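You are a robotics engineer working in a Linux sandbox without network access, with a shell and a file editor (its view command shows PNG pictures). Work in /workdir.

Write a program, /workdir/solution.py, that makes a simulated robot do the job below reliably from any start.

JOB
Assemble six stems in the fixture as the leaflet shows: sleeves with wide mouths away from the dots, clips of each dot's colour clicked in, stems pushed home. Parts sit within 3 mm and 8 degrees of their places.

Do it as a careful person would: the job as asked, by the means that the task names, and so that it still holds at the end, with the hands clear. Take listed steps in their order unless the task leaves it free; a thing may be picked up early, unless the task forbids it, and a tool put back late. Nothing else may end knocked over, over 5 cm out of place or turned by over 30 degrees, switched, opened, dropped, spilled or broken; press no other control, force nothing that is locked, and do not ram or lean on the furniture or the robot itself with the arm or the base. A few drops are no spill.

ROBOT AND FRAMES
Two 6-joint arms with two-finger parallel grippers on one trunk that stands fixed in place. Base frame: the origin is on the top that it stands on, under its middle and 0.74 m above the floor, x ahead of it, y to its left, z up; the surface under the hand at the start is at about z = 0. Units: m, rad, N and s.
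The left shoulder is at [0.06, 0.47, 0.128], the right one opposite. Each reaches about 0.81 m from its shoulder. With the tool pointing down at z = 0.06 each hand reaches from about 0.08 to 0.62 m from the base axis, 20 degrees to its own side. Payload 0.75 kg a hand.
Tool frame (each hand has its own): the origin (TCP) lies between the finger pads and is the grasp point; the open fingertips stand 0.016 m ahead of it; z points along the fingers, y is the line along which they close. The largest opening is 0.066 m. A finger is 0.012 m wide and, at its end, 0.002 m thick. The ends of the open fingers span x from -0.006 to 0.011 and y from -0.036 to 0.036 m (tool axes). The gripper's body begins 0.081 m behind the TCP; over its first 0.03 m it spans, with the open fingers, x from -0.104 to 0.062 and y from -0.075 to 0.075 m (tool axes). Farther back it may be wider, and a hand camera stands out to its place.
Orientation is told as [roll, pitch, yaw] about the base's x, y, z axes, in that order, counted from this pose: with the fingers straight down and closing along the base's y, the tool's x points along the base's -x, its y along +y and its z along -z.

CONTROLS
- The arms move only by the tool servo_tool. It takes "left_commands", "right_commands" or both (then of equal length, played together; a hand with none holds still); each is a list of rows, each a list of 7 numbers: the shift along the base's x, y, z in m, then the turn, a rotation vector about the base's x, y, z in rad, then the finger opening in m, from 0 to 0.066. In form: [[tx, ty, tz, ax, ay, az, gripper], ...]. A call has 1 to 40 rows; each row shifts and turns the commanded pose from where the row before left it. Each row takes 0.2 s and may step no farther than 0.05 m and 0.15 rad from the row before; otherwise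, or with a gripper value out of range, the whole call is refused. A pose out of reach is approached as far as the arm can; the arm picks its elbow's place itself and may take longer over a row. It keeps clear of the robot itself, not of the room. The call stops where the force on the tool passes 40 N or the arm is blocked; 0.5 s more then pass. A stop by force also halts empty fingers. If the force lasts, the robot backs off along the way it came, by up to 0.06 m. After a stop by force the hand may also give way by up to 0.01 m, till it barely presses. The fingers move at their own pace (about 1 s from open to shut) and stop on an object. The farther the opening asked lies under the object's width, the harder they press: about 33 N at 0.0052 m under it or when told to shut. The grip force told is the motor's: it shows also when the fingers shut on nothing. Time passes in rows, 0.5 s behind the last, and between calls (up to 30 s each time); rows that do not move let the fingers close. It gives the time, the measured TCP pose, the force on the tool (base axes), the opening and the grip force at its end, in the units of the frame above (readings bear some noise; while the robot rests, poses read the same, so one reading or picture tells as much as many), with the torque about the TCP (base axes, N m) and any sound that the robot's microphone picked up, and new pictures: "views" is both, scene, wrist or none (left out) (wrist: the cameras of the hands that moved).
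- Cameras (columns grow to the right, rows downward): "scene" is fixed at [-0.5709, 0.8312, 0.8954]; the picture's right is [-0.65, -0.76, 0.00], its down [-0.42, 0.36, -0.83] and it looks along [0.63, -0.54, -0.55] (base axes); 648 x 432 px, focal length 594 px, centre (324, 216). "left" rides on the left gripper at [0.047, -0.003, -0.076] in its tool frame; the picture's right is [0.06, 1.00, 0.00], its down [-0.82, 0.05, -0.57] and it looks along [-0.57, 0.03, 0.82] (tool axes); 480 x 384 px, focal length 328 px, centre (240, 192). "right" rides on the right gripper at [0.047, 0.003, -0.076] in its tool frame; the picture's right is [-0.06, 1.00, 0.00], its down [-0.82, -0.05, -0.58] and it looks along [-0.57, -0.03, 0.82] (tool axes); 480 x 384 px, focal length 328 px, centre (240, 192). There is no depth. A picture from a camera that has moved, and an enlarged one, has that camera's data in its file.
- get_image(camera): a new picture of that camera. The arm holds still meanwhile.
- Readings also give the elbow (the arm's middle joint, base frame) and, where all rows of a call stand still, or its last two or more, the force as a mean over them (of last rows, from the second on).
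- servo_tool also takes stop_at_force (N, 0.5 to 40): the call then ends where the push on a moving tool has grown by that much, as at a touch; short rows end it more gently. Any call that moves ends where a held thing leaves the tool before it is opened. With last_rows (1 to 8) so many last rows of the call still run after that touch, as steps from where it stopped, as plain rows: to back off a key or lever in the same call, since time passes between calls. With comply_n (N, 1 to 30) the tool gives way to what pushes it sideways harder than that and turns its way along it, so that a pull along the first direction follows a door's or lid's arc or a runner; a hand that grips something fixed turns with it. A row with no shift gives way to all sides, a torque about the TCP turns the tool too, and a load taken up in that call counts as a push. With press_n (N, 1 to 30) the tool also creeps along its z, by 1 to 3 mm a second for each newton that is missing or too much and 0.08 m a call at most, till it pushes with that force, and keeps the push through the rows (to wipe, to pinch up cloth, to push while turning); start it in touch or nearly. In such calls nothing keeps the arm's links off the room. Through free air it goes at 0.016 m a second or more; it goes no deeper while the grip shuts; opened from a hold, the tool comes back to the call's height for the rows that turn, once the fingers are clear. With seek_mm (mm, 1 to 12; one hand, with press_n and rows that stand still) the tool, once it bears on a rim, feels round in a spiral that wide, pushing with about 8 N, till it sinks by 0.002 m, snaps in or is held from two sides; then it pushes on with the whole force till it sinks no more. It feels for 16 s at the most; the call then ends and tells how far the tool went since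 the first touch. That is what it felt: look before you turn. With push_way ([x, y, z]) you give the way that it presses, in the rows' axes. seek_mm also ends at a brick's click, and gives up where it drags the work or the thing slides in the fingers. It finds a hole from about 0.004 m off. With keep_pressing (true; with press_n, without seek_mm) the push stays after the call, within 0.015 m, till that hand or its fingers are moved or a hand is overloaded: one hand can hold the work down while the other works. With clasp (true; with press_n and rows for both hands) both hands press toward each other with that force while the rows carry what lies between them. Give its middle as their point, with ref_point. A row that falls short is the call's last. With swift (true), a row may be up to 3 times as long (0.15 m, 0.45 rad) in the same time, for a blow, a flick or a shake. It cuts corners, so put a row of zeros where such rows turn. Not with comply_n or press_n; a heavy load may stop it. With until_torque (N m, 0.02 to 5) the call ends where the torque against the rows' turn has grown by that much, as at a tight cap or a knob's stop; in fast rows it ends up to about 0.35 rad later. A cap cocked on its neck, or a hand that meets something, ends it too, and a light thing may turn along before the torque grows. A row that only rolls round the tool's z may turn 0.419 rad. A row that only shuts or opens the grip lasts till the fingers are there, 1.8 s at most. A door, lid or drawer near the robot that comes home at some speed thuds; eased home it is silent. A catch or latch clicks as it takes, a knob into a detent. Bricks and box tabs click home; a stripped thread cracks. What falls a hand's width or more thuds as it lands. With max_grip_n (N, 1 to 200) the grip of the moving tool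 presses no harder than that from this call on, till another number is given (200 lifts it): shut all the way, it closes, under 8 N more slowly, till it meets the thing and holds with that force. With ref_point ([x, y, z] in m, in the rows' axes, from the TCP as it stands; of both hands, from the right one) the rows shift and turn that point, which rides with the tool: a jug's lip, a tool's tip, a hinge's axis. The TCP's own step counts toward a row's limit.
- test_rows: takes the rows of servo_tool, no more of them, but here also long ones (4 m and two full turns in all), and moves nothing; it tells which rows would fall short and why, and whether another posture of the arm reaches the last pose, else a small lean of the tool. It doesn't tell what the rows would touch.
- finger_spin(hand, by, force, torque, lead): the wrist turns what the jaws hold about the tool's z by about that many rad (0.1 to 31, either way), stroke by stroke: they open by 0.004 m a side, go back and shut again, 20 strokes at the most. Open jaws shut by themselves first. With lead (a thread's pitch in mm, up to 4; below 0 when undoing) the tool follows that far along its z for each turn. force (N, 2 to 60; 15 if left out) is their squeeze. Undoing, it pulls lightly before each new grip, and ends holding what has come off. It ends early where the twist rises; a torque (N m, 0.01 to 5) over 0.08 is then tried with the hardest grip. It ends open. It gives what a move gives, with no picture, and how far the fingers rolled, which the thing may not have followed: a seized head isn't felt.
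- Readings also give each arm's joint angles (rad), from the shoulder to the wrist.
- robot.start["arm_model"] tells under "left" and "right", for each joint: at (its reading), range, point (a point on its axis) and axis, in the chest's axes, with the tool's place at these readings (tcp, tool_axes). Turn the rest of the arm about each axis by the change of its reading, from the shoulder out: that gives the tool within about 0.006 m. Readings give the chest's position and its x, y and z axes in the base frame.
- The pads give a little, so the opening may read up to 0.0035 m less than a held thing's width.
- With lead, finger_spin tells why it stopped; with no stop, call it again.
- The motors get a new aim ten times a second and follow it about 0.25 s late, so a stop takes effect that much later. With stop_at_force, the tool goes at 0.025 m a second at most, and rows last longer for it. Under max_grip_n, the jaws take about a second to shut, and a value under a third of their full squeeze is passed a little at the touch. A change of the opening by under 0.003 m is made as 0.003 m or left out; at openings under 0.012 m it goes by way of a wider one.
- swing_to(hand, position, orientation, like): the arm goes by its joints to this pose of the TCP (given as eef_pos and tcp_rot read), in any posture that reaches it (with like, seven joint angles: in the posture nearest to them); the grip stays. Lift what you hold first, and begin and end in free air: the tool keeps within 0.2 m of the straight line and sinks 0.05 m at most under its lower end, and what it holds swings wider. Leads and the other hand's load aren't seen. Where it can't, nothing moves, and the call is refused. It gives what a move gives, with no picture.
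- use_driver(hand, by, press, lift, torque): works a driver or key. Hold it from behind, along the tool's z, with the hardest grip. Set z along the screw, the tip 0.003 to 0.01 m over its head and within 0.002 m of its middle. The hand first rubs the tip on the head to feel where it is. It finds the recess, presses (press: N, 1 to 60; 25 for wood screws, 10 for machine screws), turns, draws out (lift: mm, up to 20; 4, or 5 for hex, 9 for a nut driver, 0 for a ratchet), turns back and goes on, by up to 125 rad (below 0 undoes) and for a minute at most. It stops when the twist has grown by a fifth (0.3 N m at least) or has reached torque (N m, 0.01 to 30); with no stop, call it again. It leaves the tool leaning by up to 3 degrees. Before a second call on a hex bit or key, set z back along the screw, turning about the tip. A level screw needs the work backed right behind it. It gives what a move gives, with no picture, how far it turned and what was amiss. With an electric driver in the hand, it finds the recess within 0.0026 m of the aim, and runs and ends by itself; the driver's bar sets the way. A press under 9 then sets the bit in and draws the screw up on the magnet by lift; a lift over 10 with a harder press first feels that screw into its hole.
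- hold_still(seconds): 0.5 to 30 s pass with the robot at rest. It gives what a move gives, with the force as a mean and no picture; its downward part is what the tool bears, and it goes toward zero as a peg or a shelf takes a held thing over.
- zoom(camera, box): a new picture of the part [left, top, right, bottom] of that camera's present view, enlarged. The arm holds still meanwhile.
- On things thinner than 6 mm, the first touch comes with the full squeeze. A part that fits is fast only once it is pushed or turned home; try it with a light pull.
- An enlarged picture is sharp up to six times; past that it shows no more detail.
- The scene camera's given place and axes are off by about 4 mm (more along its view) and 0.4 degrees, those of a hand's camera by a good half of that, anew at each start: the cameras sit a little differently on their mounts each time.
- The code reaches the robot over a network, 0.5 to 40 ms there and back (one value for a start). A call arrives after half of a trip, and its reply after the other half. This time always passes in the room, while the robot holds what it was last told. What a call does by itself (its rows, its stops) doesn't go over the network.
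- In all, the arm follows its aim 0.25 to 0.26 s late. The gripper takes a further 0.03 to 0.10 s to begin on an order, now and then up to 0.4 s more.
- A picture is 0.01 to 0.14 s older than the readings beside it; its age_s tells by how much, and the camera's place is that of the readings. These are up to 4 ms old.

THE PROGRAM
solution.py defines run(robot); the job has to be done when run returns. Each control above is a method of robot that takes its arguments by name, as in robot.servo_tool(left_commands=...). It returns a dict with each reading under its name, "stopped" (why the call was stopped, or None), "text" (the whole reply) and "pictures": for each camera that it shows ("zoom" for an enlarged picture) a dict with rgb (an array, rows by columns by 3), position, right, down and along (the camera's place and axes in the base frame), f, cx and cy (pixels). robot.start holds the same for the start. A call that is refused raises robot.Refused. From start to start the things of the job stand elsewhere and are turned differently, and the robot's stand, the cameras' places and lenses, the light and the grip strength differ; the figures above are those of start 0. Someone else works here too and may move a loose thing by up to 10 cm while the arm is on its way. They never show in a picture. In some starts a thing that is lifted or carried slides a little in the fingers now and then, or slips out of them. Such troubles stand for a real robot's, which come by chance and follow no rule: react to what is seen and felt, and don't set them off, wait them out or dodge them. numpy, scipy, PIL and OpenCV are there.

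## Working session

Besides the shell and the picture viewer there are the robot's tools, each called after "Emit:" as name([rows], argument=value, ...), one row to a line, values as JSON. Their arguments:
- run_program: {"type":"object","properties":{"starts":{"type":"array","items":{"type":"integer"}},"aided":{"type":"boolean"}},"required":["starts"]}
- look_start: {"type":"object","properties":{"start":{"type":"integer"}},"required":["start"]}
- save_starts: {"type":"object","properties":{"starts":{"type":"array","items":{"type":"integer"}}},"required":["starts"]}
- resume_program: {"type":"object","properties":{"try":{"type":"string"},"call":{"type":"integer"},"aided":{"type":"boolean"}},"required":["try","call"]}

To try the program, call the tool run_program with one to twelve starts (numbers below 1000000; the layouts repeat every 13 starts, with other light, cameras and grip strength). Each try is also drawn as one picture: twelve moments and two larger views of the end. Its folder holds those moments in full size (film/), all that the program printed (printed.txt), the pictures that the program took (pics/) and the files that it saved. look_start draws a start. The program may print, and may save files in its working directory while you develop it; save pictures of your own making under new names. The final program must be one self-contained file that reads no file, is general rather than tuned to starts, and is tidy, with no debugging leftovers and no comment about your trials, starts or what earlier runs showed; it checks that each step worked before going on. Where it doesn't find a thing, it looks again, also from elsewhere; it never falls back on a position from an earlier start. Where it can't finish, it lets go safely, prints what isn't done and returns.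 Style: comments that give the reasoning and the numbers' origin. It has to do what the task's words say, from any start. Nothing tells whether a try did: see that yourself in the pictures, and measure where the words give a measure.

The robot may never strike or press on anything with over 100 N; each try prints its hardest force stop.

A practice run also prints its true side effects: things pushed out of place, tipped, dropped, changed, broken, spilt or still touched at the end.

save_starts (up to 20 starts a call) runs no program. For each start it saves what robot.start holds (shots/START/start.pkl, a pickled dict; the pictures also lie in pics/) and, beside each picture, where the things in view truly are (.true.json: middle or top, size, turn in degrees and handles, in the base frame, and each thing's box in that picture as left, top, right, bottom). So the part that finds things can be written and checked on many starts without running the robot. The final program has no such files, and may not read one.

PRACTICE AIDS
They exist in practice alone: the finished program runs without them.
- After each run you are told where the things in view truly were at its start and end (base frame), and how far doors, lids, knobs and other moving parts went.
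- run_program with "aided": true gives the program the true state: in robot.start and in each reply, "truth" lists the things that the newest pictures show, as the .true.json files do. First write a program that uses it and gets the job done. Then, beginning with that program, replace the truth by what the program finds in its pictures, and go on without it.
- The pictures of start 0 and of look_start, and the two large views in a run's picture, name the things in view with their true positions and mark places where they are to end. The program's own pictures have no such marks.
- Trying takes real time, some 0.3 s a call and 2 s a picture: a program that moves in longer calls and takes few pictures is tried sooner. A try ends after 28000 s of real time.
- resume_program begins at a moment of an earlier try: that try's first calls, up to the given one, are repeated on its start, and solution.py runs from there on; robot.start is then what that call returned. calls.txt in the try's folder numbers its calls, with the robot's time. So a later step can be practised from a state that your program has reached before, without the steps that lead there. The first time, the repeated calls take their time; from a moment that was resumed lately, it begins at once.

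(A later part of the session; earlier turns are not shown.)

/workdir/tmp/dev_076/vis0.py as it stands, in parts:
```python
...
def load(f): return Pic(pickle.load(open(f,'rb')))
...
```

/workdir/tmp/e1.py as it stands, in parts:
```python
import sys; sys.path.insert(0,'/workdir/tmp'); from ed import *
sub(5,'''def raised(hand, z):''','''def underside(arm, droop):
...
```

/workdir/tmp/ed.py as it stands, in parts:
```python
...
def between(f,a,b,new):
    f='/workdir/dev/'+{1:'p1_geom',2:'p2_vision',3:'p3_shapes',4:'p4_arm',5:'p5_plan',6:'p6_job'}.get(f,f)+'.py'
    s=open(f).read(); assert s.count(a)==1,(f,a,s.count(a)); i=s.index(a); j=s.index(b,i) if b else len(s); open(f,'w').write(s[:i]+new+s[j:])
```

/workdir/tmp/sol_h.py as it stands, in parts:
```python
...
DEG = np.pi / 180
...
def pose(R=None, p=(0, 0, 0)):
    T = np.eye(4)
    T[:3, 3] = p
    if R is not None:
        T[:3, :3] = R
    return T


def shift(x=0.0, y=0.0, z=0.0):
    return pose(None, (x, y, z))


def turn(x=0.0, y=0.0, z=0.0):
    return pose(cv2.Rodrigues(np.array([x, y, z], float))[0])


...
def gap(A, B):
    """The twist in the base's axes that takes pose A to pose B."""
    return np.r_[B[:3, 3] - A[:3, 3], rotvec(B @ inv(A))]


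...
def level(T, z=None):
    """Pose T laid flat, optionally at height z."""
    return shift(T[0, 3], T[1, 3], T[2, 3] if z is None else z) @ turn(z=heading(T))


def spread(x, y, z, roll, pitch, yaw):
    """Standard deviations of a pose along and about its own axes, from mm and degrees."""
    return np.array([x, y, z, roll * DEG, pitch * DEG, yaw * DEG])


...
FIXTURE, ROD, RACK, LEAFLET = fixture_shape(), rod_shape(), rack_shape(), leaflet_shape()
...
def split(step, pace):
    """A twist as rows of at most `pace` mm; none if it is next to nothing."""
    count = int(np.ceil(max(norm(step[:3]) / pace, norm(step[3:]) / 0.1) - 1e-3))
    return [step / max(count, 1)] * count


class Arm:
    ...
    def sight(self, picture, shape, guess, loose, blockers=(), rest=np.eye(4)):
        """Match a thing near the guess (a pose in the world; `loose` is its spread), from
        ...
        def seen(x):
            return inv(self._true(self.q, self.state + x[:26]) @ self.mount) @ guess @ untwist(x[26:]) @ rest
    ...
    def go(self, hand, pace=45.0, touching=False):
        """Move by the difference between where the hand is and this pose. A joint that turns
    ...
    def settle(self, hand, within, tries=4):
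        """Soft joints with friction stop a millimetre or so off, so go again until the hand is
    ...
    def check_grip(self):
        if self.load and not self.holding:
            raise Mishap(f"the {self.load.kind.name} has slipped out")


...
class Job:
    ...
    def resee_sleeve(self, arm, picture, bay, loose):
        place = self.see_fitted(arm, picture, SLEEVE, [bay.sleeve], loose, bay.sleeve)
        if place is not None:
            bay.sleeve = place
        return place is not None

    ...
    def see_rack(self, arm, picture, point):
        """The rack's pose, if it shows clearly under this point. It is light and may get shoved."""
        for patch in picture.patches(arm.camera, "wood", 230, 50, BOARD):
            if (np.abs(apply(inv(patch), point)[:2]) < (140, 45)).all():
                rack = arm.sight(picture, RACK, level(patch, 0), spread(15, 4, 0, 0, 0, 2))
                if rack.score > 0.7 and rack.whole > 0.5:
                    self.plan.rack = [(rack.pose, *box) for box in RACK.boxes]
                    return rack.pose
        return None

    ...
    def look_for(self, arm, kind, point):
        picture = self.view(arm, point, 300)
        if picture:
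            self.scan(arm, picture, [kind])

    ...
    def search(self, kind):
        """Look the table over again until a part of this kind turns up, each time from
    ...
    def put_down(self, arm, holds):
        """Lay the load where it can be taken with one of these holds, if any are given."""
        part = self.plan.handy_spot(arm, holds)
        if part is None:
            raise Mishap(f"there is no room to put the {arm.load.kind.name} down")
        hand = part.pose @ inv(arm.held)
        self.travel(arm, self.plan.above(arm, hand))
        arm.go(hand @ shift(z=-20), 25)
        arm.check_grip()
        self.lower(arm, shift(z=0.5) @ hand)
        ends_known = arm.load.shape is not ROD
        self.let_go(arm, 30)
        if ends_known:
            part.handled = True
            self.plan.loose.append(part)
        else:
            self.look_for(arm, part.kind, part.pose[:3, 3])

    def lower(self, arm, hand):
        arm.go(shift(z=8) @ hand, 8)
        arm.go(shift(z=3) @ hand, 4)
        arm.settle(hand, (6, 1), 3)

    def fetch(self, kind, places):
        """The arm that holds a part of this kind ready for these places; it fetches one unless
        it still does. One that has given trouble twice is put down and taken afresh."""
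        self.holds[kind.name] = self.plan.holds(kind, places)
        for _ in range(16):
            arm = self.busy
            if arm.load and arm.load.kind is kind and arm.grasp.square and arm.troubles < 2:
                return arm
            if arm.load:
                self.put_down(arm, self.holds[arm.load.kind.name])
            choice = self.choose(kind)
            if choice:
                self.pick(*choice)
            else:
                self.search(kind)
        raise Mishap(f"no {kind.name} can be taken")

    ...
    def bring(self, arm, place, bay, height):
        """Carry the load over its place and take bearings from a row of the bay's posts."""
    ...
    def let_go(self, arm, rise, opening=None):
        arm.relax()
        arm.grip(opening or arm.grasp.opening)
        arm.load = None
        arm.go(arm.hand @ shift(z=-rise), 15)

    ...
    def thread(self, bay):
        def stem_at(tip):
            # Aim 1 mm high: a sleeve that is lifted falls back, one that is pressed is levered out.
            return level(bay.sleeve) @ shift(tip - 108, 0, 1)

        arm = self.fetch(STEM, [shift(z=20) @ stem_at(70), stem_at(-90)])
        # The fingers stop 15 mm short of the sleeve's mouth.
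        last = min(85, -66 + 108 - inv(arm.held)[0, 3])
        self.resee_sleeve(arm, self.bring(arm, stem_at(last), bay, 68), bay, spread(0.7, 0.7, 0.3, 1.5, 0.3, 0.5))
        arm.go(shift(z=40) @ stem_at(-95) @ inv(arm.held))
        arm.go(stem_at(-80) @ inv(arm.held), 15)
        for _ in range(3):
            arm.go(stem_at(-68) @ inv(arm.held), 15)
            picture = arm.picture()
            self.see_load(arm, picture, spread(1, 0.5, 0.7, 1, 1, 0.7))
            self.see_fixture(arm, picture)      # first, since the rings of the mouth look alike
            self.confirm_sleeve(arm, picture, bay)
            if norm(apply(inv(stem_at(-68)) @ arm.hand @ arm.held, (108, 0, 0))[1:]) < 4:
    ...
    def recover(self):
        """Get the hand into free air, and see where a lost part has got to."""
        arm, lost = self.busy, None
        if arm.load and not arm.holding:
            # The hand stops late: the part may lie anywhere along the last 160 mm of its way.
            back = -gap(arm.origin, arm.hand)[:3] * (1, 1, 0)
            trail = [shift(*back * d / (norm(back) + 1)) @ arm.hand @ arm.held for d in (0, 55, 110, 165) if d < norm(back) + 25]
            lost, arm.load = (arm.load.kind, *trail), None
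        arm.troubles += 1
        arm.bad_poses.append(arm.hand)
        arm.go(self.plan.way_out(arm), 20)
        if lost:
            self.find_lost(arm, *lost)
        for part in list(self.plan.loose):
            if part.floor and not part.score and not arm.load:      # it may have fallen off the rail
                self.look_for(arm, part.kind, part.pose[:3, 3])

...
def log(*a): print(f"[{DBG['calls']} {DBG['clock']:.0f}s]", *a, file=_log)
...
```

```bash
cd /workdir; cat > tmp/e2.py <<'E'
import sys; sys.path.insert(0,'/workdir/tmp'); from ed import *
sub(6,'''                rack = arm.sight(picture, RACK, level(patch, 0), spread(15, 4, 0, 0, 0, 2))
                if rack.score > 0.7 and rack.whole > 0.5:
                    self.plan.rack = [(rack.pose, *box) for box in RACK.boxes]
                    return rack.pose
''','''                # A patch's heading comes in steps of 11 degrees, more than one fit can bridge.
                rack = max((arm.sight(picture, RACK, level(patch, 0) @ turn(z=yaw * DEG), spread(15, 4, 0, 0, 0, 2))
                            for yaw in (-4, 0, 4)), key=lambda sighting: sighting.merit)
                clear = rack.score > 0.7 and rack.whole > 0.5
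                if clear or not self.plan.rack:     # a rough idea of an obstacle is better than none
                    self.plan.rack = [(rack.pose, *box) for box in RACK.boxes]
                if clear:
                    return rack.pose
''')
between(6,'''        arm.go(hand @ shift(z=-20), 25)
''','''    def fetch(''','''        arm.go(hand @ shift(z=-20), 25)
        arm.check_grip()
        for z, pace in ((8.5, 8), (3.5, 4)):
            if not arm.resting:
                arm.go(shift(z=z) @ hand, pace)
        arm.settle(shift(z=0.5) @ hand, (6, 1), 3)
        # It has to be looked for if it has landed on something, or if its ends were never seen.
        as_planned = gap(hand, arm.hand)[2] < 5 and arm.load.shape is not ROD
        self.let_go(arm, 30)
        if as_planned:
            part.handled = True
            self.plan.loose.append(part)
        else:
            self.look_for(arm, part.kind, part.pose[:3, 3])

''')
sub(6,'''            if part.floor and not part.score and not arm.load:      # it may have fallen off the rail
                self.look_for''','''            # A clip that has been fumbled may lie at another level than it was thought to.
            if part.small and part.floor is not None and not part.score and not arm.load:
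                self.look_for''')
E
python3 tmp/e2.py; grep -n "lower(" dev/p?_*.py dev/hooks.py; sed -n 800,868p runs/079_start311/log.txt | grep -v "  l [0-9]" | cut -c1-200
```

```text
[144 266s]   VIA stem (-127.2,368.2,90.0|0.0,-17.6,-91.9) (-54.7,399.6,89.1|0.0,-0.1,-65.6)
[145 268s]   go (-127.2,368.2,90.0|0.0,-17.6,-91.9) off [-1.2  0.4 -1.8]
[146 270s]   go (-54.7,399.6,89.1|0.0,-0.1,-65.6) off [ 0.   0.6 -1.1]
[147 273s]   go (-115.4,74.6,108.3|-0.0,-17.9,-90.7) off [ 6.6  0.4 -5.1]
[148 273s]    match stem pic148 score 0.73 n 147 d [ 3.6  0.  -0.4 -0.1  1.5  0.3] wh 0.65 m 75.3 0.24s
[148 273s]    match stem pic148 score 0.64 n 145 d [ 2.7  0.1 -1.2 -0.2  0.9  0.3] wh 0.64 m 57.6 0.37s
[148 273s]   held (44.4,0.0,-11.8|0.0,19.5,0.0) -> (47.6,0.0,-13.3|0.1,21.0,0.4)
[148 273s]    match fix pic148 score 0.72 n 278 d [ 0.2 -0.4  0.1 -0.1  0.  -0. ] wh 0.29 m 143 0.23s
[148 273s]   located (0.0,0.0,0.0|0.0,0.0,0.0) score 0.72 hand (-109.0,75.1,103.2|0.3,-17.3,-90.3)
[148 273s]    match sleeve pic148 score 0.54 n 41 d [ 0.   0.6 -0.3  0.   0.3 -0. ] wh 0.27 m 11.9 0.07s
[148 273s]   located (-120.1,-0.7,42.9|0.2,-0.3,-90.7) score 0.54 hand (-109.0,75.3,103.3|0.2,-17.3,-90.4)
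[149 276s]   go (-116.6,251.5,79.3|0.1,-21.0,-91.1) off [-2.  -2.3  5.2]
[150 278s]   go (-116.8,236.5,39.3|0.1,-21.0,-91.1) off [0.2 1.8 0.1]
[151 279s]   go (-116.9,224.5,39.3|0.1,-21.0,-91.1) off [-1.1  1.3 -0.2]
[152 279s]    match stem pic152 score 0.73 n 144 d [-0.3 -0.4 -0.8 -0.1  0.7 -0.1] wh 0.64 m 76.7 0.12s
[152 279s]    match stem pic152 score 0.73 n 144 d [-0.2 -0.4 -0.8 -0.1  0.7 -0.1] wh 0.64 m 76.3 0.12s
[152 279s]   held (48.0,0.0,-12.3|0.0,19.8,0.0) -> (47.5,-0.4,-13.0|-0.2,20.5,-0.1)
[152 279s]    match fix pic152 score 0.67 n 139 d [ 1.1 -0.3  0.8 -0.1 -0.   0.1] wh 0.15 m 62.4 0.24s
[152 279s]   located (0.0,0.0,0.0|0.0,0.0,0.0) score 0.67 hand (-118.7,226.2,38.7|0.1,-20.8,-91.3)
[152 279s]    match sleeve pic152 score 0.59 n 218 d [-0.1  0.5 -0.4 -0.3  0.1  0.3] wh 1.00 m 74.7 0.07s
[152 279s]   located (-119.7,-0.6,42.7|-0.1,-0.3,-90.5) score 0.59 hand (-118.6,226.3,38.7|0.1,-20.9,-91.3)
[153 281s]   go (-117.4,216.4,39.2|0.2,-20.5,-90.5) off [0.5 1.2 0.5]
[154 283s]   go (-117.5,209.4,39.2|0.2,-20.5,-90.5) off [-0.2  0.2 -1. ]
[155 284s]   go (-117.6,202.4,39.2|0.2,-20.5,-90.5) off [2.3 2.7 0.3]
[156 285s]   go (-117.6,194.4,39.2|0.2,-20.5,-90.5) off [ 1.  10.3 -3.9]
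[157 286s]   go (-117.4,216.7,39.2|0.2,-20.5,-90.5) off [ -2.  -15.4   7.7]
[158 288s]   go (-117.3,231.7,39.2|0.2,-20.5,-90.5) off [-1.1 -1.4 -1. ]
[158 288s] MISHAP the stem is stuck
[159 290s]   go (-118.1,243.2,72.0|-0.0,-20.9,-90.9) off [ 0.9 -0.1 -1.3]
[160 294s]   go (-177.7,195.1,55.0|0.2,-20.5,-31.2) off [3.5 2.9 0.2]
[161 295s]   go (-166.4,188.4,19.8|0.2,-20.5,-31.2) off [-1.   2.4 -0.4]
[162 297s]   go (-160.4,184.8,9.5|0.2,-20.5,-31.2) off [ 0.6 -3.5 -0.2]
[163 298s]   go (-160.4,184.8,4.5|0.2,-20.5,-31.2) off [ 0.6 -0.3  2.1]
[164 299s]   go (-160.4,184.8,1.5|0.1,-20.5,-31.2) off [0.5 0.2 2.2]
[168 303s]   go (-169.5,191.7,31.5|-0.0,-20.4,-31.0) off [-0.5  4.7 -1.7]
[169 305s]   go (-183.3,203.9,72.0|0.5,-19.9,-31.1) off [ 0.6 -0.6 -0.7]
[170 308s]   go (-119.0,74.4,90.0|0.0,-20.0,-90.5) off [-2.7 -1.5 -5.7]
[171 309s]   go (-113.9,46.8,90.0|-1.4,-19.3,-89.9) off [ 2.3 -0.2 -1.1]
[172 309s]    match fix pic172 score 0.78 n 371 d [-0.1 -0.3 -0.2 -0.1  0.1 -0. ] wh 0.37 m 225 0.25s
[172 309s]   located (0.0,0.0,0.0|0.0,0.0,0.0) score 0.78 hand (-111.6,46.7,89.0|-1.0,-19.3,-90.2)
[172 309s]    match sleeve pic172 score 0.57 n 291 d [ 0.4 -0.1  0.4  1.4 -0.3  0. ] wh 1.00 m 93.1 0.48s
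[172 309s]    match sleeve pic172 score 0.55 n 283 d [ 0.4  0.1  0.4 19.6 -0.2  0.5] wh 1.00 m 84 0.48s
[172 309s]    match sleeve pic172 score 0.52 n 288 d [  0.5   0.    0.2 -18.3  -0.1   0.1] wh 1.00 m 74.3 0.44s
[172 309s]   located (-120.1,-0.4,42.9|1.4,-0.3,-90.0) score 0.57 hand (-111.6,46.7,89.0|-1.0,-19.3,-90.2)
```

```bash
cd /workdir; O=runs/079_start311/o; python3 - <<'E'
import cv2,numpy as np,pickle
O='/workdir/runs/079_start311/o/'
L=[]
for n in (152,192):
    a=cv2.imread(O+f'{n}.jpg'); r=cv2.imdecode(pickle.load(open(O+f'{n}.pkl','rb'))['png'],1)[...,::-1]
    r=cv2.resize(r,None,fx=2,fy=2,interpolation=cv2.INTER_CUBIC)
    L.append(np.hstack([cv2.resize(x[420:720,300:660],None,fx=2,fy=2,interpolation=cv2.INTER_CUBIC) for x in (r,a)]))
cv2.imwrite('/workdir/tmp/a.png',np.vstack(L))
E
sed -n 895,1004p runs/079_start311/log.txt | grep -v "  [lr] [0-9]" | cut -c1-160
```

```text
[187 330s]   go (-115.7,66.2,107.7|-0.0,-11.9,-90.0) off [-2.5  0.9 -4.7]
[188 330s]    match stem pic188 score 0.75 n 147 d [-2.1 -0.4  0.8 -0.1  0.6 -0.1] wh 0.65 m 82.3 0.18s
[188 330s]    match stem pic188 score 0.76 n 147 d [-2.2 -0.4  0.9 -0.1  0.6 -0.1] wh 0.65 m 83 0.33s
[188 330s]   held (49.6,-0.0,-6.4|-0.0,12.3,-0.0) -> (47.7,-0.4,-5.2|-0.1,12.8,-0.1)
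[188 330s]    match fix pic188 score 0.75 n 266 d [ 0.1 -0.2  0.2 -0.1  0.  -0. ] wh 0.26 m 150 0.23s
[188 330s]   located (0.0,0.0,0.0|0.0,0.0,0.0) score 0.75 hand (-118.3,67.1,102.9|-1.4,-11.0,-89.5)
[188 330s]    match sleeve pic188 score 0.63 n 37 d [-0.5 -2.7  0.2  2.4 -0.1  0.1] wh 0.25 m 13.1 0.08s
[188 330s]   located (-122.6,0.0,42.9|3.8,-0.3,-89.9) score 0.63 hand (-118.2,66.9,102.8|-1.4,-11.0,-89.4)
[189 333s]   go (-122.7,250.7,78.4|0.1,-12.8,-89.8) off [-0.7 -4.8  8.1]
[190 335s]   go (-122.7,235.7,38.4|0.1,-12.8,-89.8) off [0.6 3.4 0.1]
[191 336s]   go (-122.7,223.7,38.4|0.1,-12.8,-89.8) off [ 1.   0.8 -1.4]
[192 336s]    match stem pic192 score 0.77 n 148 d [-0.1 -0.3 -0.5 -0.   0.6 -0.1] wh 0.65 m 87 0.11s
[192 336s]    match stem pic192 score 0.77 n 148 d [-0.1 -0.3 -0.5 -0.   0.7 -0.1] wh 0.65 m 87.4 0.09s
[192 336s]   held (47.8,-0.0,-4.6|-0.0,12.0,-0.0) -> (47.7,-0.3,-5.1|-0.1,12.7,-0.1)
[192 336s]    match fix pic192 score 0.62 n 131 d [ 0.6 -0.4  0.8 -0.1 -0.   0.1] wh 0.14 m 49.9 0.23s
[192 336s]   located (0.0,0.0,0.0|0.0,0.0,0.0) score 0.62 hand (-122.0,225.0,36.6|-0.4,-12.6,-89.8)
[192 336s]    match sleeve pic192 score 0.50 n 195 d [0.  0.2 0.3 0.2 0.  0.1] wh 0.86 m 48.8 0.06s
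[192 336s]   located (-122.5,-0.1,43.0|4.0,-0.3,-89.8) score 0.50 hand (-122.0,224.9,36.6|-0.3,-12.6,-89.8)
[193 338s]   go (-123.0,215.6,38.5|0.0,-12.7,-89.7) off [ 0.2 -0.5 -0.9]
[194 339s]   go (-123.0,208.6,38.5|0.0,-12.7,-89.7) off [0.7 1.9 0.5]
[195 340s]   go (-123.0,201.6,38.5|0.0,-12.7,-89.7) off [-0.5  0.7 -1.8]
[196 342s]   go (-122.9,193.6,38.5|0.0,-12.7,-89.7) off [-0.3 -1.1  0.5]
[197 343s]   go (-122.9,178.2,38.5|0.0,-12.7,-89.7) off [ 0.7 -1.4 -0.4]
[198 344s]   go (-122.8,162.8,38.5|0.0,-12.7,-89.7) off [0.8 0.2 0.5]
[199 346s]   go (-122.8,147.4,38.5|0.0,-12.7,-89.7) off [-0.7  0.4 -0.2]
[200 347s]   go (-122.7,132.1,38.5|0.0,-12.7,-89.7) off [0.1 0.2 0.2]
[201 348s]   go (-122.6,116.7,38.5|0.0,-12.7,-89.7) off [0.8 0.2 0.1]
[202 350s]   go (-122.6,101.3,38.5|0.0,-12.7,-89.7) off [-0.5 -0.9 -0.2]
[203 351s]   go (-122.5,85.9,38.5|0.0,-12.7,-89.7) off [-0.2  0.2 -0.7]
[204 352s]   go (-122.5,70.6,38.5|0.0,-12.7,-89.7) off [ 1.9 -0.3 -1.1]
[207 356s]   go (-120.0,73.0,55.0|-0.3,-12.8,-89.5) off [-1.9 -1.   1.2]
[208 358s]   go (-123.1,162.6,57.0|0.0,-20.0,-89.8) off [ 0.4 -0.4  6.2]
[209 360s]   go (-123.1,152.6,34.0|0.0,-20.0,-89.8) off [ 1.1  0.7 -3.6]
[210 361s]   go (-123.0,136.4,34.0|0.0,-20.0,-89.8) off [-2.1  0.7 -1. ]
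[211 363s]   go (-122.9,120.3,34.0|0.0,-20.0,-89.8) off [0.1 0.4 0.1]
[212 364s]   go (-122.9,104.1,34.0|0.0,-20.0,-89.8) off [ 0.6 -0.2 -0.5]
[213 366s]   go (-122.8,87.9,34.0|0.0,-20.0,-89.8) off [ 1.1 -0.9 -0.7]
[214 367s]   go (-122.8,81.2,34.0|0.0,-20.0,-89.8) off [ 0.2  4.8 -1.8]
[215 368s]   lean [ 0. -7.  0.] (-122.5,85.6,32.1|-0.4,-19.3,-89.4)
[216 369s]   go (-122.9,99.9,43.0|0.0,-20.0,-89.8) off [-0.5  0.6  0.9]
[217 370s]   go (-122.9,99.9,68.0|0.0,-20.0,-89.8) off [ 1.9 -1.3  0.5]
[218 372s]   go (-118.5,73.0,90.0|0.2,-20.2,-90.2) off [-0.2  0.6 -0.4]
[219 372s]    match fix pic219 score 0.72 n 429 d [-0.2 -0.1 -0.2 -0.   0.1 -0. ] wh 0.44 m 225 0.26s
[219 372s]   located (0.0,0.0,0.0|0.0,0.0,0.0) score 0.72 hand (-118.7,73.6,89.6|0.2,-19.9,-90.2)
[219 372s]    match sleeve pic219 score 0.62 n 271 d [ 0.3  0.6  0.3  0.3 -0.4 -0.4] wh 1.00 m 103 0.45s
[219 372s]    match sleeve pic219 score 0.54 n 261 d [ 0.7  0.5  0.4 20.2 -0.5 -0.5] wh 1.00 m 72.9 0.45s
[219 372s]    match sleeve pic219 score 0.52 n 269 d [  0.3   0.8  -0.1 -19.2  -0.5   0. ] wh 1.00 m 70.9 0.45s
[219 372s]   located (-119.4,-0.3,42.8|0.3,-0.4,-90.4) score 0.62 hand (-118.7,73.6,89.6|0.2,-19.9,-90.2)
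[219 372s]    match stem pic219 score 0.63 n 142 d [-2.8  1.4 -0.4  1.4  0.5  0.3] wh 1.00 m 54 0.20s
[219 372s]   located (-118.4,-30.1,40.1|1.4,0.3,-90.1) score 0.63 hand (-118.7,73.9,89.6|0.2,-20.0,-90.2)
[219 372s] MISHAP the stem is not home
[220 375s]   go (-118.7,74.0,90.0|0.2,-20.0,-90.2) off [ 0.2 -0.7 -0.1]
[221 376s]   go (-118.6,109.9,56.8|0.0,-20.0,-90.4) off [-0.3 -0.3  1.3]
[222 378s]   go (-118.7,99.9,33.8|0.0,-20.0,-90.4) off [ 0.5  1.8 -2.2]
[223 379s]   go (-118.7,93.8,33.8|0.0,-20.0,-90.4) off [-0.   0.9 -0.4]
[224 380s]   go (-118.8,87.7,33.8|0.0,-20.0,-90.4) off [0.1 0.9 0.7]
[225 382s]   go (-118.8,81.0,33.8|0.0,-20.0,-90.4) off [-1.4 -0.6 -2. ]
[226 383s]   lean [-0. -7.  0.] (-120.0,80.1,31.7|-0.0,-19.8,-90.4)
[227 384s]   go (-118.7,99.7,42.8|0.0,-20.0,-90.4) off [-2.4 -0.5  1.6]
[228 386s]   go (-118.7,99.7,67.8|0.0,-20.0,-90.4) off [ 1.2 -0.2 -2.2]
[229 387s]   go (-114.6,72.7,90.0|0.1,-19.9,-90.3) off [ 1.  -0.5 -0.5]
[230 387s]    match fix pic230 score 0.73 n 439 d [-0.  -0.1 -0.  -0.   0.   0. ] wh 0.44 m 235 0.26s
[230 387s]   located (0.0,0.0,0.0|0.0,0.0,0.0) score 0.73 hand (-113.7,72.3,89.5|0.1,-19.6,-90.5)
[230 387s]    match sleeve pic230 score 0.61 n 269 d [ 0.3  0.5  0.4  1.2 -0.4 -0.3] wh 1.00 m 100 0.44s
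[230 387s]    match sleeve pic230 score 0.54 n 261 d [ 0.3  1.  -0.5 24.1  1.1 -0.1] wh 1.00 m 73.5 0.52s
[230 387s]    match sleeve pic230 score 0.54 n 266 d [  0.3   0.5   0.1 -19.8  -0.4  -0.6] wh 1.00 m 73.7 0.45s
[230 387s]   located (-119.5,-0.3,42.9|1.2,-0.4,-90.3) score 0.61 hand (-113.7,72.3,89.5|0.1,-19.6,-90.5)
[230 387s]    match stem pic230 score 0.63 n 142 d [ 0.3  0.6 -0.  -0.7  0.1  0.6] wh 1.00 m 55.6 0.22s
[230 387s]   located (-119.1,-33.2,40.4|-0.7,0.1,-89.7) score 0.63 hand (-113.7,72.3,89.4|0.1,-19.6,-90.5)
[230 387s] CHECKPOINT sleeve1 230
```

View /workdir/tmp/a.png

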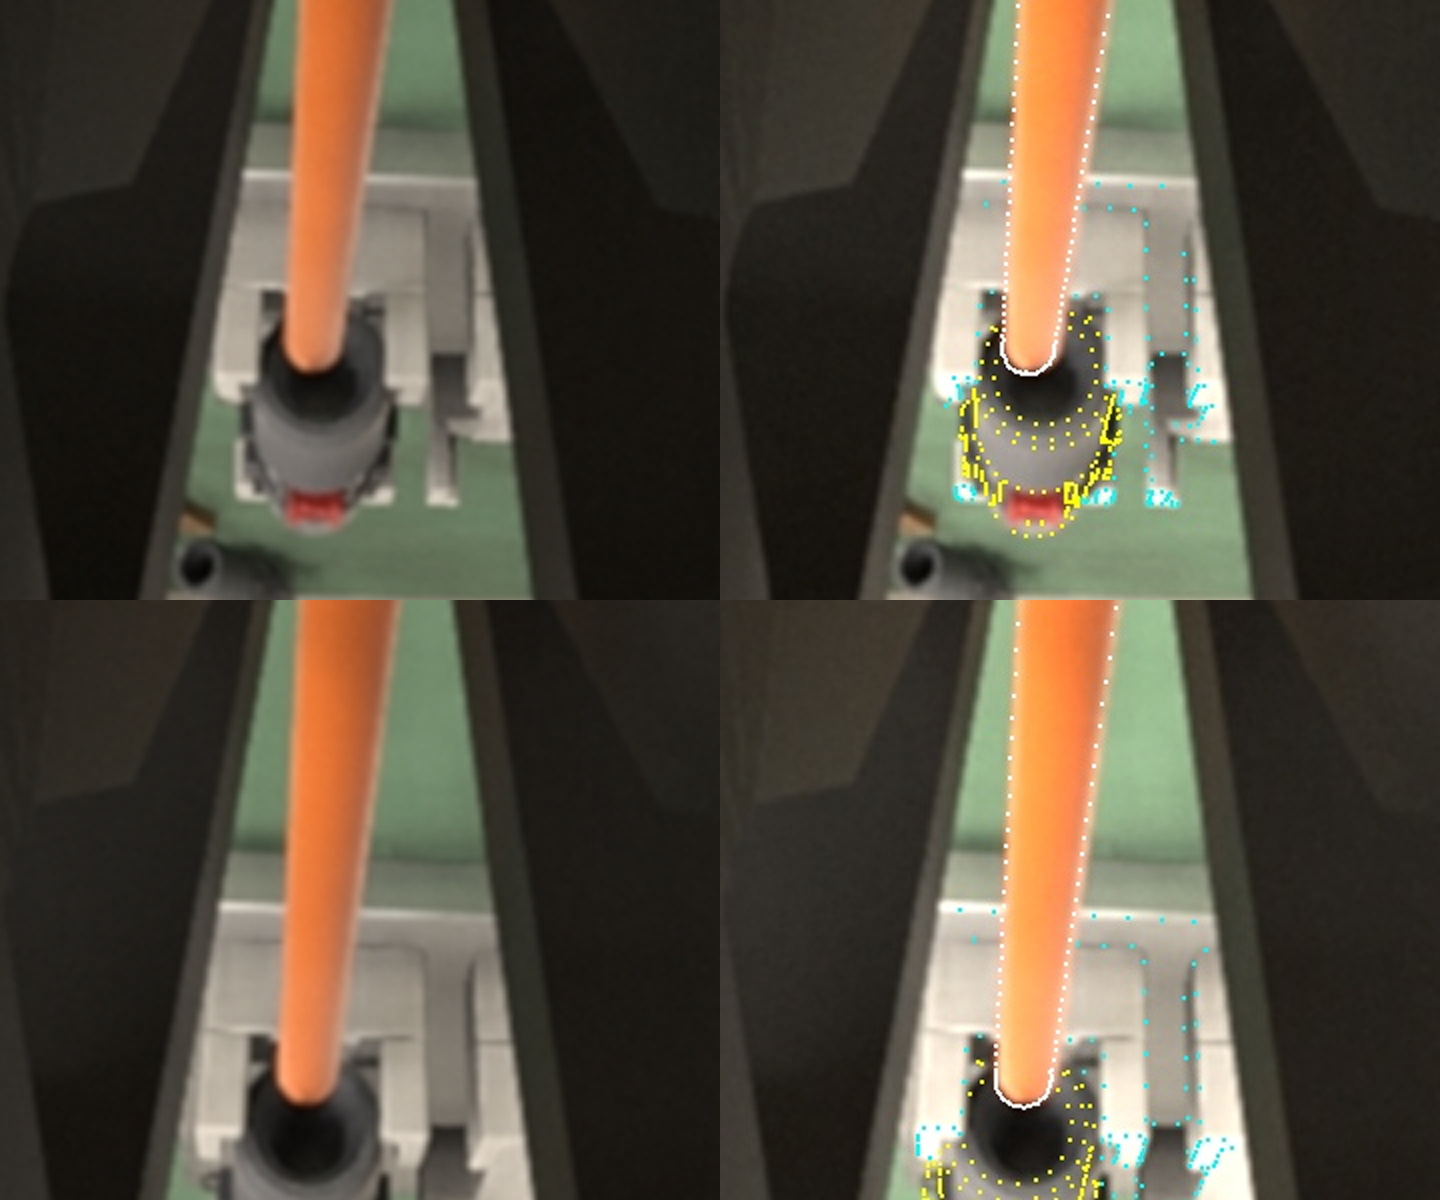

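```bash
cd /workdir; cat > tmp/rl.py <<'E'
import re,glob,numpy as np
R=[]
for f in sorted(glob.glob('runs/0[567]*/log.txt')):
    L=open(f).read().split('\n')
    for i in range(4,len(L)-3):
        if 'located' in L[i] and all('match sleeve' in L[i-k] for k in (1,2,3)) and 'located' in L[i-4] and 'match fix' in L[i-5]:
            m=[(float(re.search(r' m (\S+)',L[i-k]).group(1)),float(re.search(r'score (\S+)',L[i-k]).group(1)),float(re.search(r'd \[(.*?)\]',L[i-k]).group(1).split()[3])+r) for k,r in ((3,0),(2,-30),(1,30))]
            near=[x for x in m if abs(x[2])<6]; far=[x for x in m if abs(x[2])>=6]
            bad='MISHAP' in L[i+1]
            t=next((l for l in L[i+1:i+4] if 'TRUTH' in l),'')
            T=re.findall(r"\('gresle', \[(\d+), (-?\d+), (\d+)\], (\S+), (\d+)\)",t); T=[x for x in T if int(x[2])>30 and (int(x[4])>1 or int(x[2])>44)]
            ratio=max([x[0] for x in far],default=0)/max([x[0] for x in near],default=1e-3)
            R.append((ratio,bad))
            if bad or ratio>0.9: print(f[5:17],L[i][:10],'%.2f'%min(ratio,99),[(round(a),b,round(c)) for a,b,c in m],L[i].split('located')[1][:42],'BAD' if bad else '',T if t else '')
a=np.array([r for r,b in R if not b]); print(len(a),np.percentile(a,[50,90,99,100]))
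E
python3 tmp/rl.py
```

```text
054_start143 [354 645s] 0.91 [(92, 0.67, -2), (83, 0.64, -10), (80, 0.63, 12)]  (119.6,0.2,42.5|-2.5,0.3,-90.0) score 0.6  
054_start151 [100 246s] 0.90 [(156, 0.68, 1), (141, 0.67, -9), (107, 0.59, 18)]  (-120.0,0.2,42.7|1.3,-1.0,-90.0) score 0.  
054_start157 [282 498s] 99.00 [(145, 0.68, 14), (138, 0.66, -8), (143, 0.68, 14)]  (72.8,0.2,42.6|13.5,-0.5,-90.3) score 0.6 BAD [('438', '2', '43', '-90.0', '5')]
054_start159 [733 1152s 1.01 [(76, 0.54, 6), (75, 0.54, -4), (66, 0.52, 6)]  (-24.1,-0.3,41.7|6.2,0.1,-89.2) score 0.5 BAD []
054_start159 [822 1294s 1.04 [(69, 0.51, 3), (59, 0.48, -19), (72, 0.54, 27)]  (25.1,-1.7,43.5|26.7,-0.9,-90.7) score 0. BAD [('389', '1', '44', '-92.0', '17')]
054_start159 [983 1539s 0.96 [(82, 0.56, 0), (64, 0.5, -22), (78, 0.56, 6)]  (120.2,-0.4,41.8|-0.2,1.9,-89.3) score 0.  
054_start160 [91 229s]  0.99 [(75, 0.63, 1), (74, 0.63, -10), (54, 0.53, 14)]  (-120.1,-0.0,42.8|0.9,0.3,-90.0) score 0.  
054_start160 [1086 1632 99.00 [(90, 0.6, 16), (74, 0.56, -28), (109, 0.63, 25)]  (121.0,-1.1,44.7|24.6,1.1,-90.7) score 0. BAD [('436', '1', '44', '-92.0', '21')]
054_start160 [1116 1686 0.97 [(151, 0.71, -4), (147, 0.72, -13), (138, 0.67, 18)]  (119.6,-0.2,42.5|-3.6,-0.1,-90.0) score 0  
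060_start221 [267 428s] 99.00 [(131, 0.68, 7), (88, 0.57, -15), (103, 0.61, 14)]  (25.1,0.2,43.2|6.6,0.1,-90.1) score 0.68  BAD [('390', '2', '43', '-90.0', '7'), ('292', '2', '44', '-89.0', '2')]
060_start221 [320 513s] 1.12 [(145, 0.68, 12), (130, 0.66, -1), (143, 0.68, 14)]  (73.8,-0.1,43.7|12.4,0.4,-90.3) score 0.6 BAD [('439', '2', '44', '-90.0', '13'), ('292', '2', '44', '-89.0', '2')]
060_start221 [350 560s] 0.90 [(181, 0.74, 0), (163, 0.72, -10), (153, 0.69, 12)]  (71.5,-0.5,42.8|-0.5,-0.7,-90.5) score 0.  
060_start221 [955 1378s 0.92 [(119, 0.67, 0), (91, 0.61, -16), (109, 0.65, 6)]  (72.6,-0.4,43.0|0.1,0.1,-90.2) score 0.67  
060_start222 [284 484s] 99.00 [(116, 0.64, 30), (77, 0.51, -30), (131, 0.68, 38)]  (69.8,0.4,44.1|37.9,-0.4,-90.0) score 0.6 BAD [('342', '2', '43', '-90.0', '5'), ('435', '2', '44', '-90.0', '38')]
060_start222 [337 573s] 0.93 [(137, 0.63, 0), (127, 0.6, -10), (114, 0.58, 11)]  (71.8,-0.3,42.0|0.4,-0.7,-90.3) score 0.6  
060_start223 [93 214s]  0.90 [(164, 0.74, 1), (148, 0.71, -8), (108, 0.61, 18)]  (-120.4,0.1,43.0|1.0,-1.1,-90.0) score 0.  
060_start223 [313 541s] 1.17 [(159, 0.73, 8), (136, 0.68, -6), (148, 0.71, 16)]  (121.1,0.2,42.8|7.9,-0.2,-90.2) score 0.7 BAD [('436', '2', '43', '-90.0', '8')]
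060_start227 [230 400s] 0.92 [(149, 0.69, 1), (137, 0.67, -9), (117, 0.61, 16)]  (-72.2,0.5,42.4|0.8,-0.6,-90.2) score 0.6  
060_start228 [355 553s] 99.00 [(145, 0.69, 6), (112, 0.62, -7), (119, 0.64, 14)]  (120.9,0.0,42.9|6.3,-0.1,-90.1) score 0.6 BAD [('436', '2', '43', '-90.0', '6')]
064_start233 [94 218s]  99.00 [(149, 0.73, -6), (113, 0.65, -16), (85, 0.56, 15)]  (-120.9,-0.0,43.5|-6.5,-0.2,-90.3) score  BAD [('244', '2', '43', '-90.0', '7')]
064_start233 [370 684s] 0.98 [(97, 0.7, 5), (82, 0.68, -1), (95, 0.71, 9)]  (120.7,0.2,42.7|5.2,1.1,-90.2) score 0.70  
064_start236 [95 237s]  0.92 [(153, 0.66, 1), (141, 0.64, -9), (106, 0.56, 16)]  (-120.0,0.1,42.5|1.4,-0.9,-90.0) score 0.  
064_start238 [269 496s] 99.00 [(128, 0.68, 10), (88, 0.57, -12), (123, 0.68, 10)]  (73.5,0.1,42.9|9.5,0.1,-90.0) score 0.68  BAD [('388', '2', '44', '-90.0', '9')]
064_start240 [131 291s] 99.00 [(56, 0.63, -8), (55, 0.62, -16), (53, 0.6, 20)]  (-120.0,0.4,42.2|-8.3,1.4,-89.9) score 0. BAD []
064_start240 [274 526s] 0.92 [(173, 0.73, 1), (159, 0.71, -9), (137, 0.66, 14)]  (-71.9,0.5,41.9|1.4,-0.1,-90.0) score 0.7  
064_start241 [98 218s]  0.93 [(127, 0.63, 1), (118, 0.61, -9), (81, 0.51, 19)]  (-120.1,0.2,42.5|1.2,-1.1,-89.9) score 0.  
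064_start243 [324 577s] 1.21 [(98, 0.57, 16), (88, 0.55, -4), (106, 0.59, 9)]  (121.2,-0.0,42.9|8.9,0.2,-90.3) score 0.5 BAD [('486', '2', '44', '-90.0', '9')]
065_start240 [887 1426s 99.00 [(72, 0.53, 13), (64, 0.51, -25), (88, 0.61, 34)]  (22.8,-1.2,43.2|33.7,0.5,-88.6) score 0.6 BAD [('338', '1', '45', '-88.0', '33')]
071_start241 [487 1042s 0.92 [(55, 0.54, 1), (45, 0.5, -12), (51, 0.53, 11)]  (72.2,0.3,44.0|0.8,1.2,-90.1) score 0.54   
075_start246 [169 338s] 0.96 [(157, 0.68, 2), (151, 0.67, -10), (124, 0.62, 11)]  (-120.1,-0.4,42.1|1.6,-0.8,-90.2) score 0  
075_start246 [331 572s] 0.92 [(123, 0.66, 1), (113, 0.64, -11), (86, 0.55, 9)]  (24.5,0.0,43.1|1.0,0.1,-90.2) score 0.66   
075_start256 [114 253s] 0.91 [(157, 0.7, 2), (143, 0.67, -9), (118, 0.61, 11)]  (-120.3,0.4,42.5|1.6,-1.2,-90.0) score 0.  
079_start311 [172 309s] 0.90 [(93, 0.57, 1), (84, 0.55, -10), (74, 0.52, 12)]  (-120.1,-0.4,42.9|1.4,-0.3,-90.0) score 0  
868 [0.74955627 0.84087653 0.92015792 0.98666667]
```

```bash
cd /workdir; cat > tmp/e3.py <<'E'
import sys; sys.path.insert(0,'/workdir/tmp'); from ed import *
sub(6,'''        self.resee_sleeve(arm, self.bring(arm, stem_at(last), bay, 68), bay, spread(0.7, 0.7, 0.3, 1.5, 0.3, 0.5))
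''','''        self.bring(arm, stem_at(last), bay, 68)         # high enough to clear the clips even if it droops
''')
E
python3 tmp/e3.py; grep -n "MISHAP\|STEP\|CHOSE\|VIA" runs/079_start301/log.txt | cut -c1-170
```

```text
346:[36 68s]   VIA None (-34.8,-526.9,258.4|1.3,13.1,90.1) (27.3,-276.3,179.7|-0.0,-0.0,-174.9)
549:[64 144s]   VIA None (-31.4,529.4,262.6|-1.1,13.0,-90.1) (-0.5,402.9,179.7|-0.0,-0.0,-164.9)
700:[69 162s] STEP sleeve 0 real 142s
701:[69 162s]  CHOSE ('sleeve', '(-15.2,-132.7,12.5|0.0,0.0,10.9)', 'right', 0.0, '(1.6,0.0,-6.0|0.0,0.0,180.0)', 'square')
770:[93 210s] STEP clip 0 real 160s
771:[93 210s]  CHOSE ('red clip', '(-106.9,-197.9,20.0|0.0,0.0,-89.7)', 'right', 0.1, '(0.0,0.0,-2.0|0.0,0.0,180.0)', 'square')
855:[131 253s] STEP stem 0 real 176s
856:[131 253s]  CHOSE ('stem', '(-269.8,181.0,5.5|0.0,0.0,-173.2)', 'left', 6.0, '(-26.7,0.0,-2.0|0.0,-24.0,0.0)', 'square')
970:[182 324s] STEP sleeve 1 real 203s
971:[182 324s]  CHOSE ('sleeve', '(-241.5,-162.4,12.5|0.0,0.0,54.5)', 'right', 5.5, '(-1.2,1.5,-4.5|18.6,14.2,4.7)', 'SHUNT')
1024:[202 358s]  CHOSE ('sleeve', '(-211.0,-153.3,12.5|0.0,0.0,25.6)', 'right', 2.9, '(-2.7,0.0,-4.0|0.0,-23.0,180.0)', 'square')
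1061:[213 380s]   VIA sleeve (-182.8,-139.9,91.3|0.1,-23.1,-153.5) (-108.2,-77.8,179.8|0.0,-0.1,119.9)
1099:[230 403s] MISHAP the sleeve is caught on the posts
1134:[244 419s] STEP sleeve 2 real 248s
1135:[244 419s]  CHOSE ('sleeve', '(-7.3,-377.3,12.5|0.0,0.0,96.2)', 'right', 0.8, '(0.1,0.0,-5.3|0.0,-8.0,180.0)', 'square')
1202:[267 458s] STEP sleeve 3 real 266s
1203:[267 458s]  CHOSE ('sleeve', '(123.9,-380.1,12.5|0.0,0.0,98.7)', 'right', 0.0, '(0.1,0.0,-5.3|0.0,8.0,0.0)', 'square')
1240:[278 476s]   VIA sleeve (124.9,-370.6,88.4|-0.1,8.0,98.4) (91.7,-231.2,89.3|-0.1,-0.0,-115.0)
1275:[292 499s] STEP sleeve 4 real 288s
1276:[292 499s]  CHOSE ('sleeve', '(-44.7,-227.4,12.5|0.0,0.0,-85.4)', 'right', 0.1, '(-1.4,0.0,-4.6|0.0,-16.0,180.0)', 'square')
1343:[315 534s] STEP sleeve 5 real 309s
1344:[315 534s]  CHOSE ('sleeve', '(47.6,-234.0,12.5|0.0,0.0,165.1)', 'right', 0.0, '(-2.7,0.0,-4.0|0.0,23.0,0.0)', 'square')
1379:[325 552s]   VIA sleeve (18.8,-229.1,89.4|0.0,23.3,165.3) (91.6,-231.1,89.0|-0.1,-0.0,-115.0)
1417:[341 578s] STEP clip 1 real 330s
1418:[341 578s]  CHOSE ('blue clip', '(-107.9,-312.2,20.0|0.0,0.0,-89.4)', 'right', 4.3, '(1.4,-0.0,-0.6|0.0,16.0,180.0)', 'square')
1476:[366 614s] MISHAP the clip has not clicked in
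1479:[367 615s]  CHOSE ('blue clip', '(-70.5,-1.2,57.0|7.2,-2.8,-100.6)', 'right', 0.0, '(0.0,0.0,-2.0|0.0,0.0,180.0)', 'square')
1519:[376 633s] MISHAP the fingers did not close on the blue clip
1522:[377 634s]  CHOSE ('blue clip', '(-71.0,-0.8,57.0|4.8,-6.8,-102.3)', 'left', 0.0, '(0.0,0.0,-2.0|0.0,0.0,0.0)', 'square')
1564:[387 657s] MISHAP the fingers did not close on the blue clip
1567:[388 658s]  CHOSE ('blue clip', '(-70.8,-1.2,57.0|2.5,11.2,-99.3)', 'left', 0.0, '(0.0,0.0,-2.0|0.0,0.0,180.0)', 'square')
1595:[390 665s]  CHOSE ('blue clip', '(-72.0,-2.5,57.1|-0.3,0.9,-86.6)', 'right', 0.1, '(-0.7,0.0,-1.3|0.0,-8.0,180.0)', 'square')
1683:[420 716s] STEP clip 2 real 408s
1684:[420 716s]  CHOSE ('green clip', '(-109.0,-388.9,20.0|0.0,0.0,-90.4)', 'right', 2.8, '(2.5,0.0,0.5|0.0,-30.0,0.0)', 'SHUNT')
1725:[440 747s]  CHOSE ('green clip', '(-35.6,-351.3,3.5|0.0,0.0,-92.8)', 'right', 2.2, '(0.7,-0.0,-1.3|0.0,8.0,180.0)', 'square')
1815:[471 789s] STEP clip 3 real 436s
1816:[471 789s]  CHOSE ('blue clip', '(-108.5,-276.8,20.0|0.0,0.0,-91.2)', 'right', 4.6, '(0.0,0.0,-2.0|0.0,0.0,180.0)', 'square')
1886:[502 824s] STEP clip 4 real 451s
1887:[502 824s]  CHOSE ('green clip', '(-108.1,-349.9,20.0|0.0,0.0,-91.1)', 'right', 2.3, '(2.3,-0.0,0.3|0.0,28.0,180.0)', 'SHUNT')
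1924:[520 847s]  CHOSE ('green clip', '(-34.0,-316.9,3.5|0.0,0.0,-91.3)', 'right', 2.4, '(-2.5,0.0,0.5|0.0,30.0,0.0)', 'square')
2015:[552 891s] STEP clip 5 real 476s
2016:[552 891s]  CHOSE ('red clip', '(-107.9,-238.7,20.0|0.0,0.0,-90.7)', 'right', 7.6, '(-0.7,0.0,-1.3|0.0,8.0,0.0)', 'square')
2092:[586 930s] STEP stem 1 real 491s
2093:[586 930s]  CHOSE ('stem', '(-82.8,289.7,5.5|0.0,0.0,-88.2)', 'left', 7.8, '(-26.7,0.0,-2.0|0.0,-24.0,0.0)', 'square')
2122:[602 952s]   VIA stem (-85.9,358.8,90.9|-0.0,-24.1,-88.5) (92.8,228.7,178.2|-0.1,-0.1,-84.8)
2210:[638 1001s] STEP stem 2 real 521s
2211:[638 1001s]  CHOSE ('stem', '(-40.4,302.9,5.5|0.0,0.0,-91.7)', 'left', 1.5, '(-46.7,0.0,-2.0|0.0,-24.0,0.0)', 'square')
2237:[652 1019s]   VIA stem (-39.5,383.2,88.2|0.0,-24.2,-92.0) (-39.5,383.2,118.2|0.0,-24.2,-92.0)
2330:[688 1066s] STEP stem 3 real 552s
2331:[688 1066s]  CHOSE ('stem', '(204.7,356.1,5.5|0.0,0.0,52.0)', 'left', 0.3, '(-48.3,0.0,-3.0|0.0,-12.0,0.0)', 'square')
2358:[703 1088s]   VIA stem (165.8,305.8,89.1|0.2,-11.9,52.7) (-10.3,125.3,178.7|-0.1,0.1,-4.8)
2442:[737 1136s] STEP stem 4 real 583s
2443:[737 1136s]  CHOSE ('stem', '(22.2,262.1,5.5|0.0,0.0,-90.7)', 'left', 0.0, '(-48.3,0.0,-3.0|0.0,-12.0,0.0)', 'square')
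2470:[752 1155s]   VIA stem (22.5,332.5,89.4|-0.4,-11.8,-90.9) (22.5,332.5,119.4|-0.4,-11.8,-90.9)
2554:[786 1199s] STEP stem 5 real 613s
2555:[786 1199s]  CHOSE ('stem', '(-139.6,373.0,5.5|0.0,0.0,-92.1)', 'left', 3.7, '(31.2,0.0,-1.7|0.0,28.0,0.0)', 'SHUNT')
2596:[809 1229s]  CHOSE ('stem', '(-74.1,364.6,5.5|0.0,0.0,-91.8)', 'left', 2.7, '(-48.7,0.0,-3.2|0.0,-9.0,0.0)', 'square')
2706:[858 1290s] STEP last check 5 real 654s
2718:[860 1294s] STEP last check 4 real 658s
2732:[863 1299s] STEP last check 3 real 662s
2746:[866 1305s] STEP last check 2 real 666s
2760:[869 1310s] STEP last check 1 real 671s
2774:[872 1316s] STEP last check 0 real 675s
```

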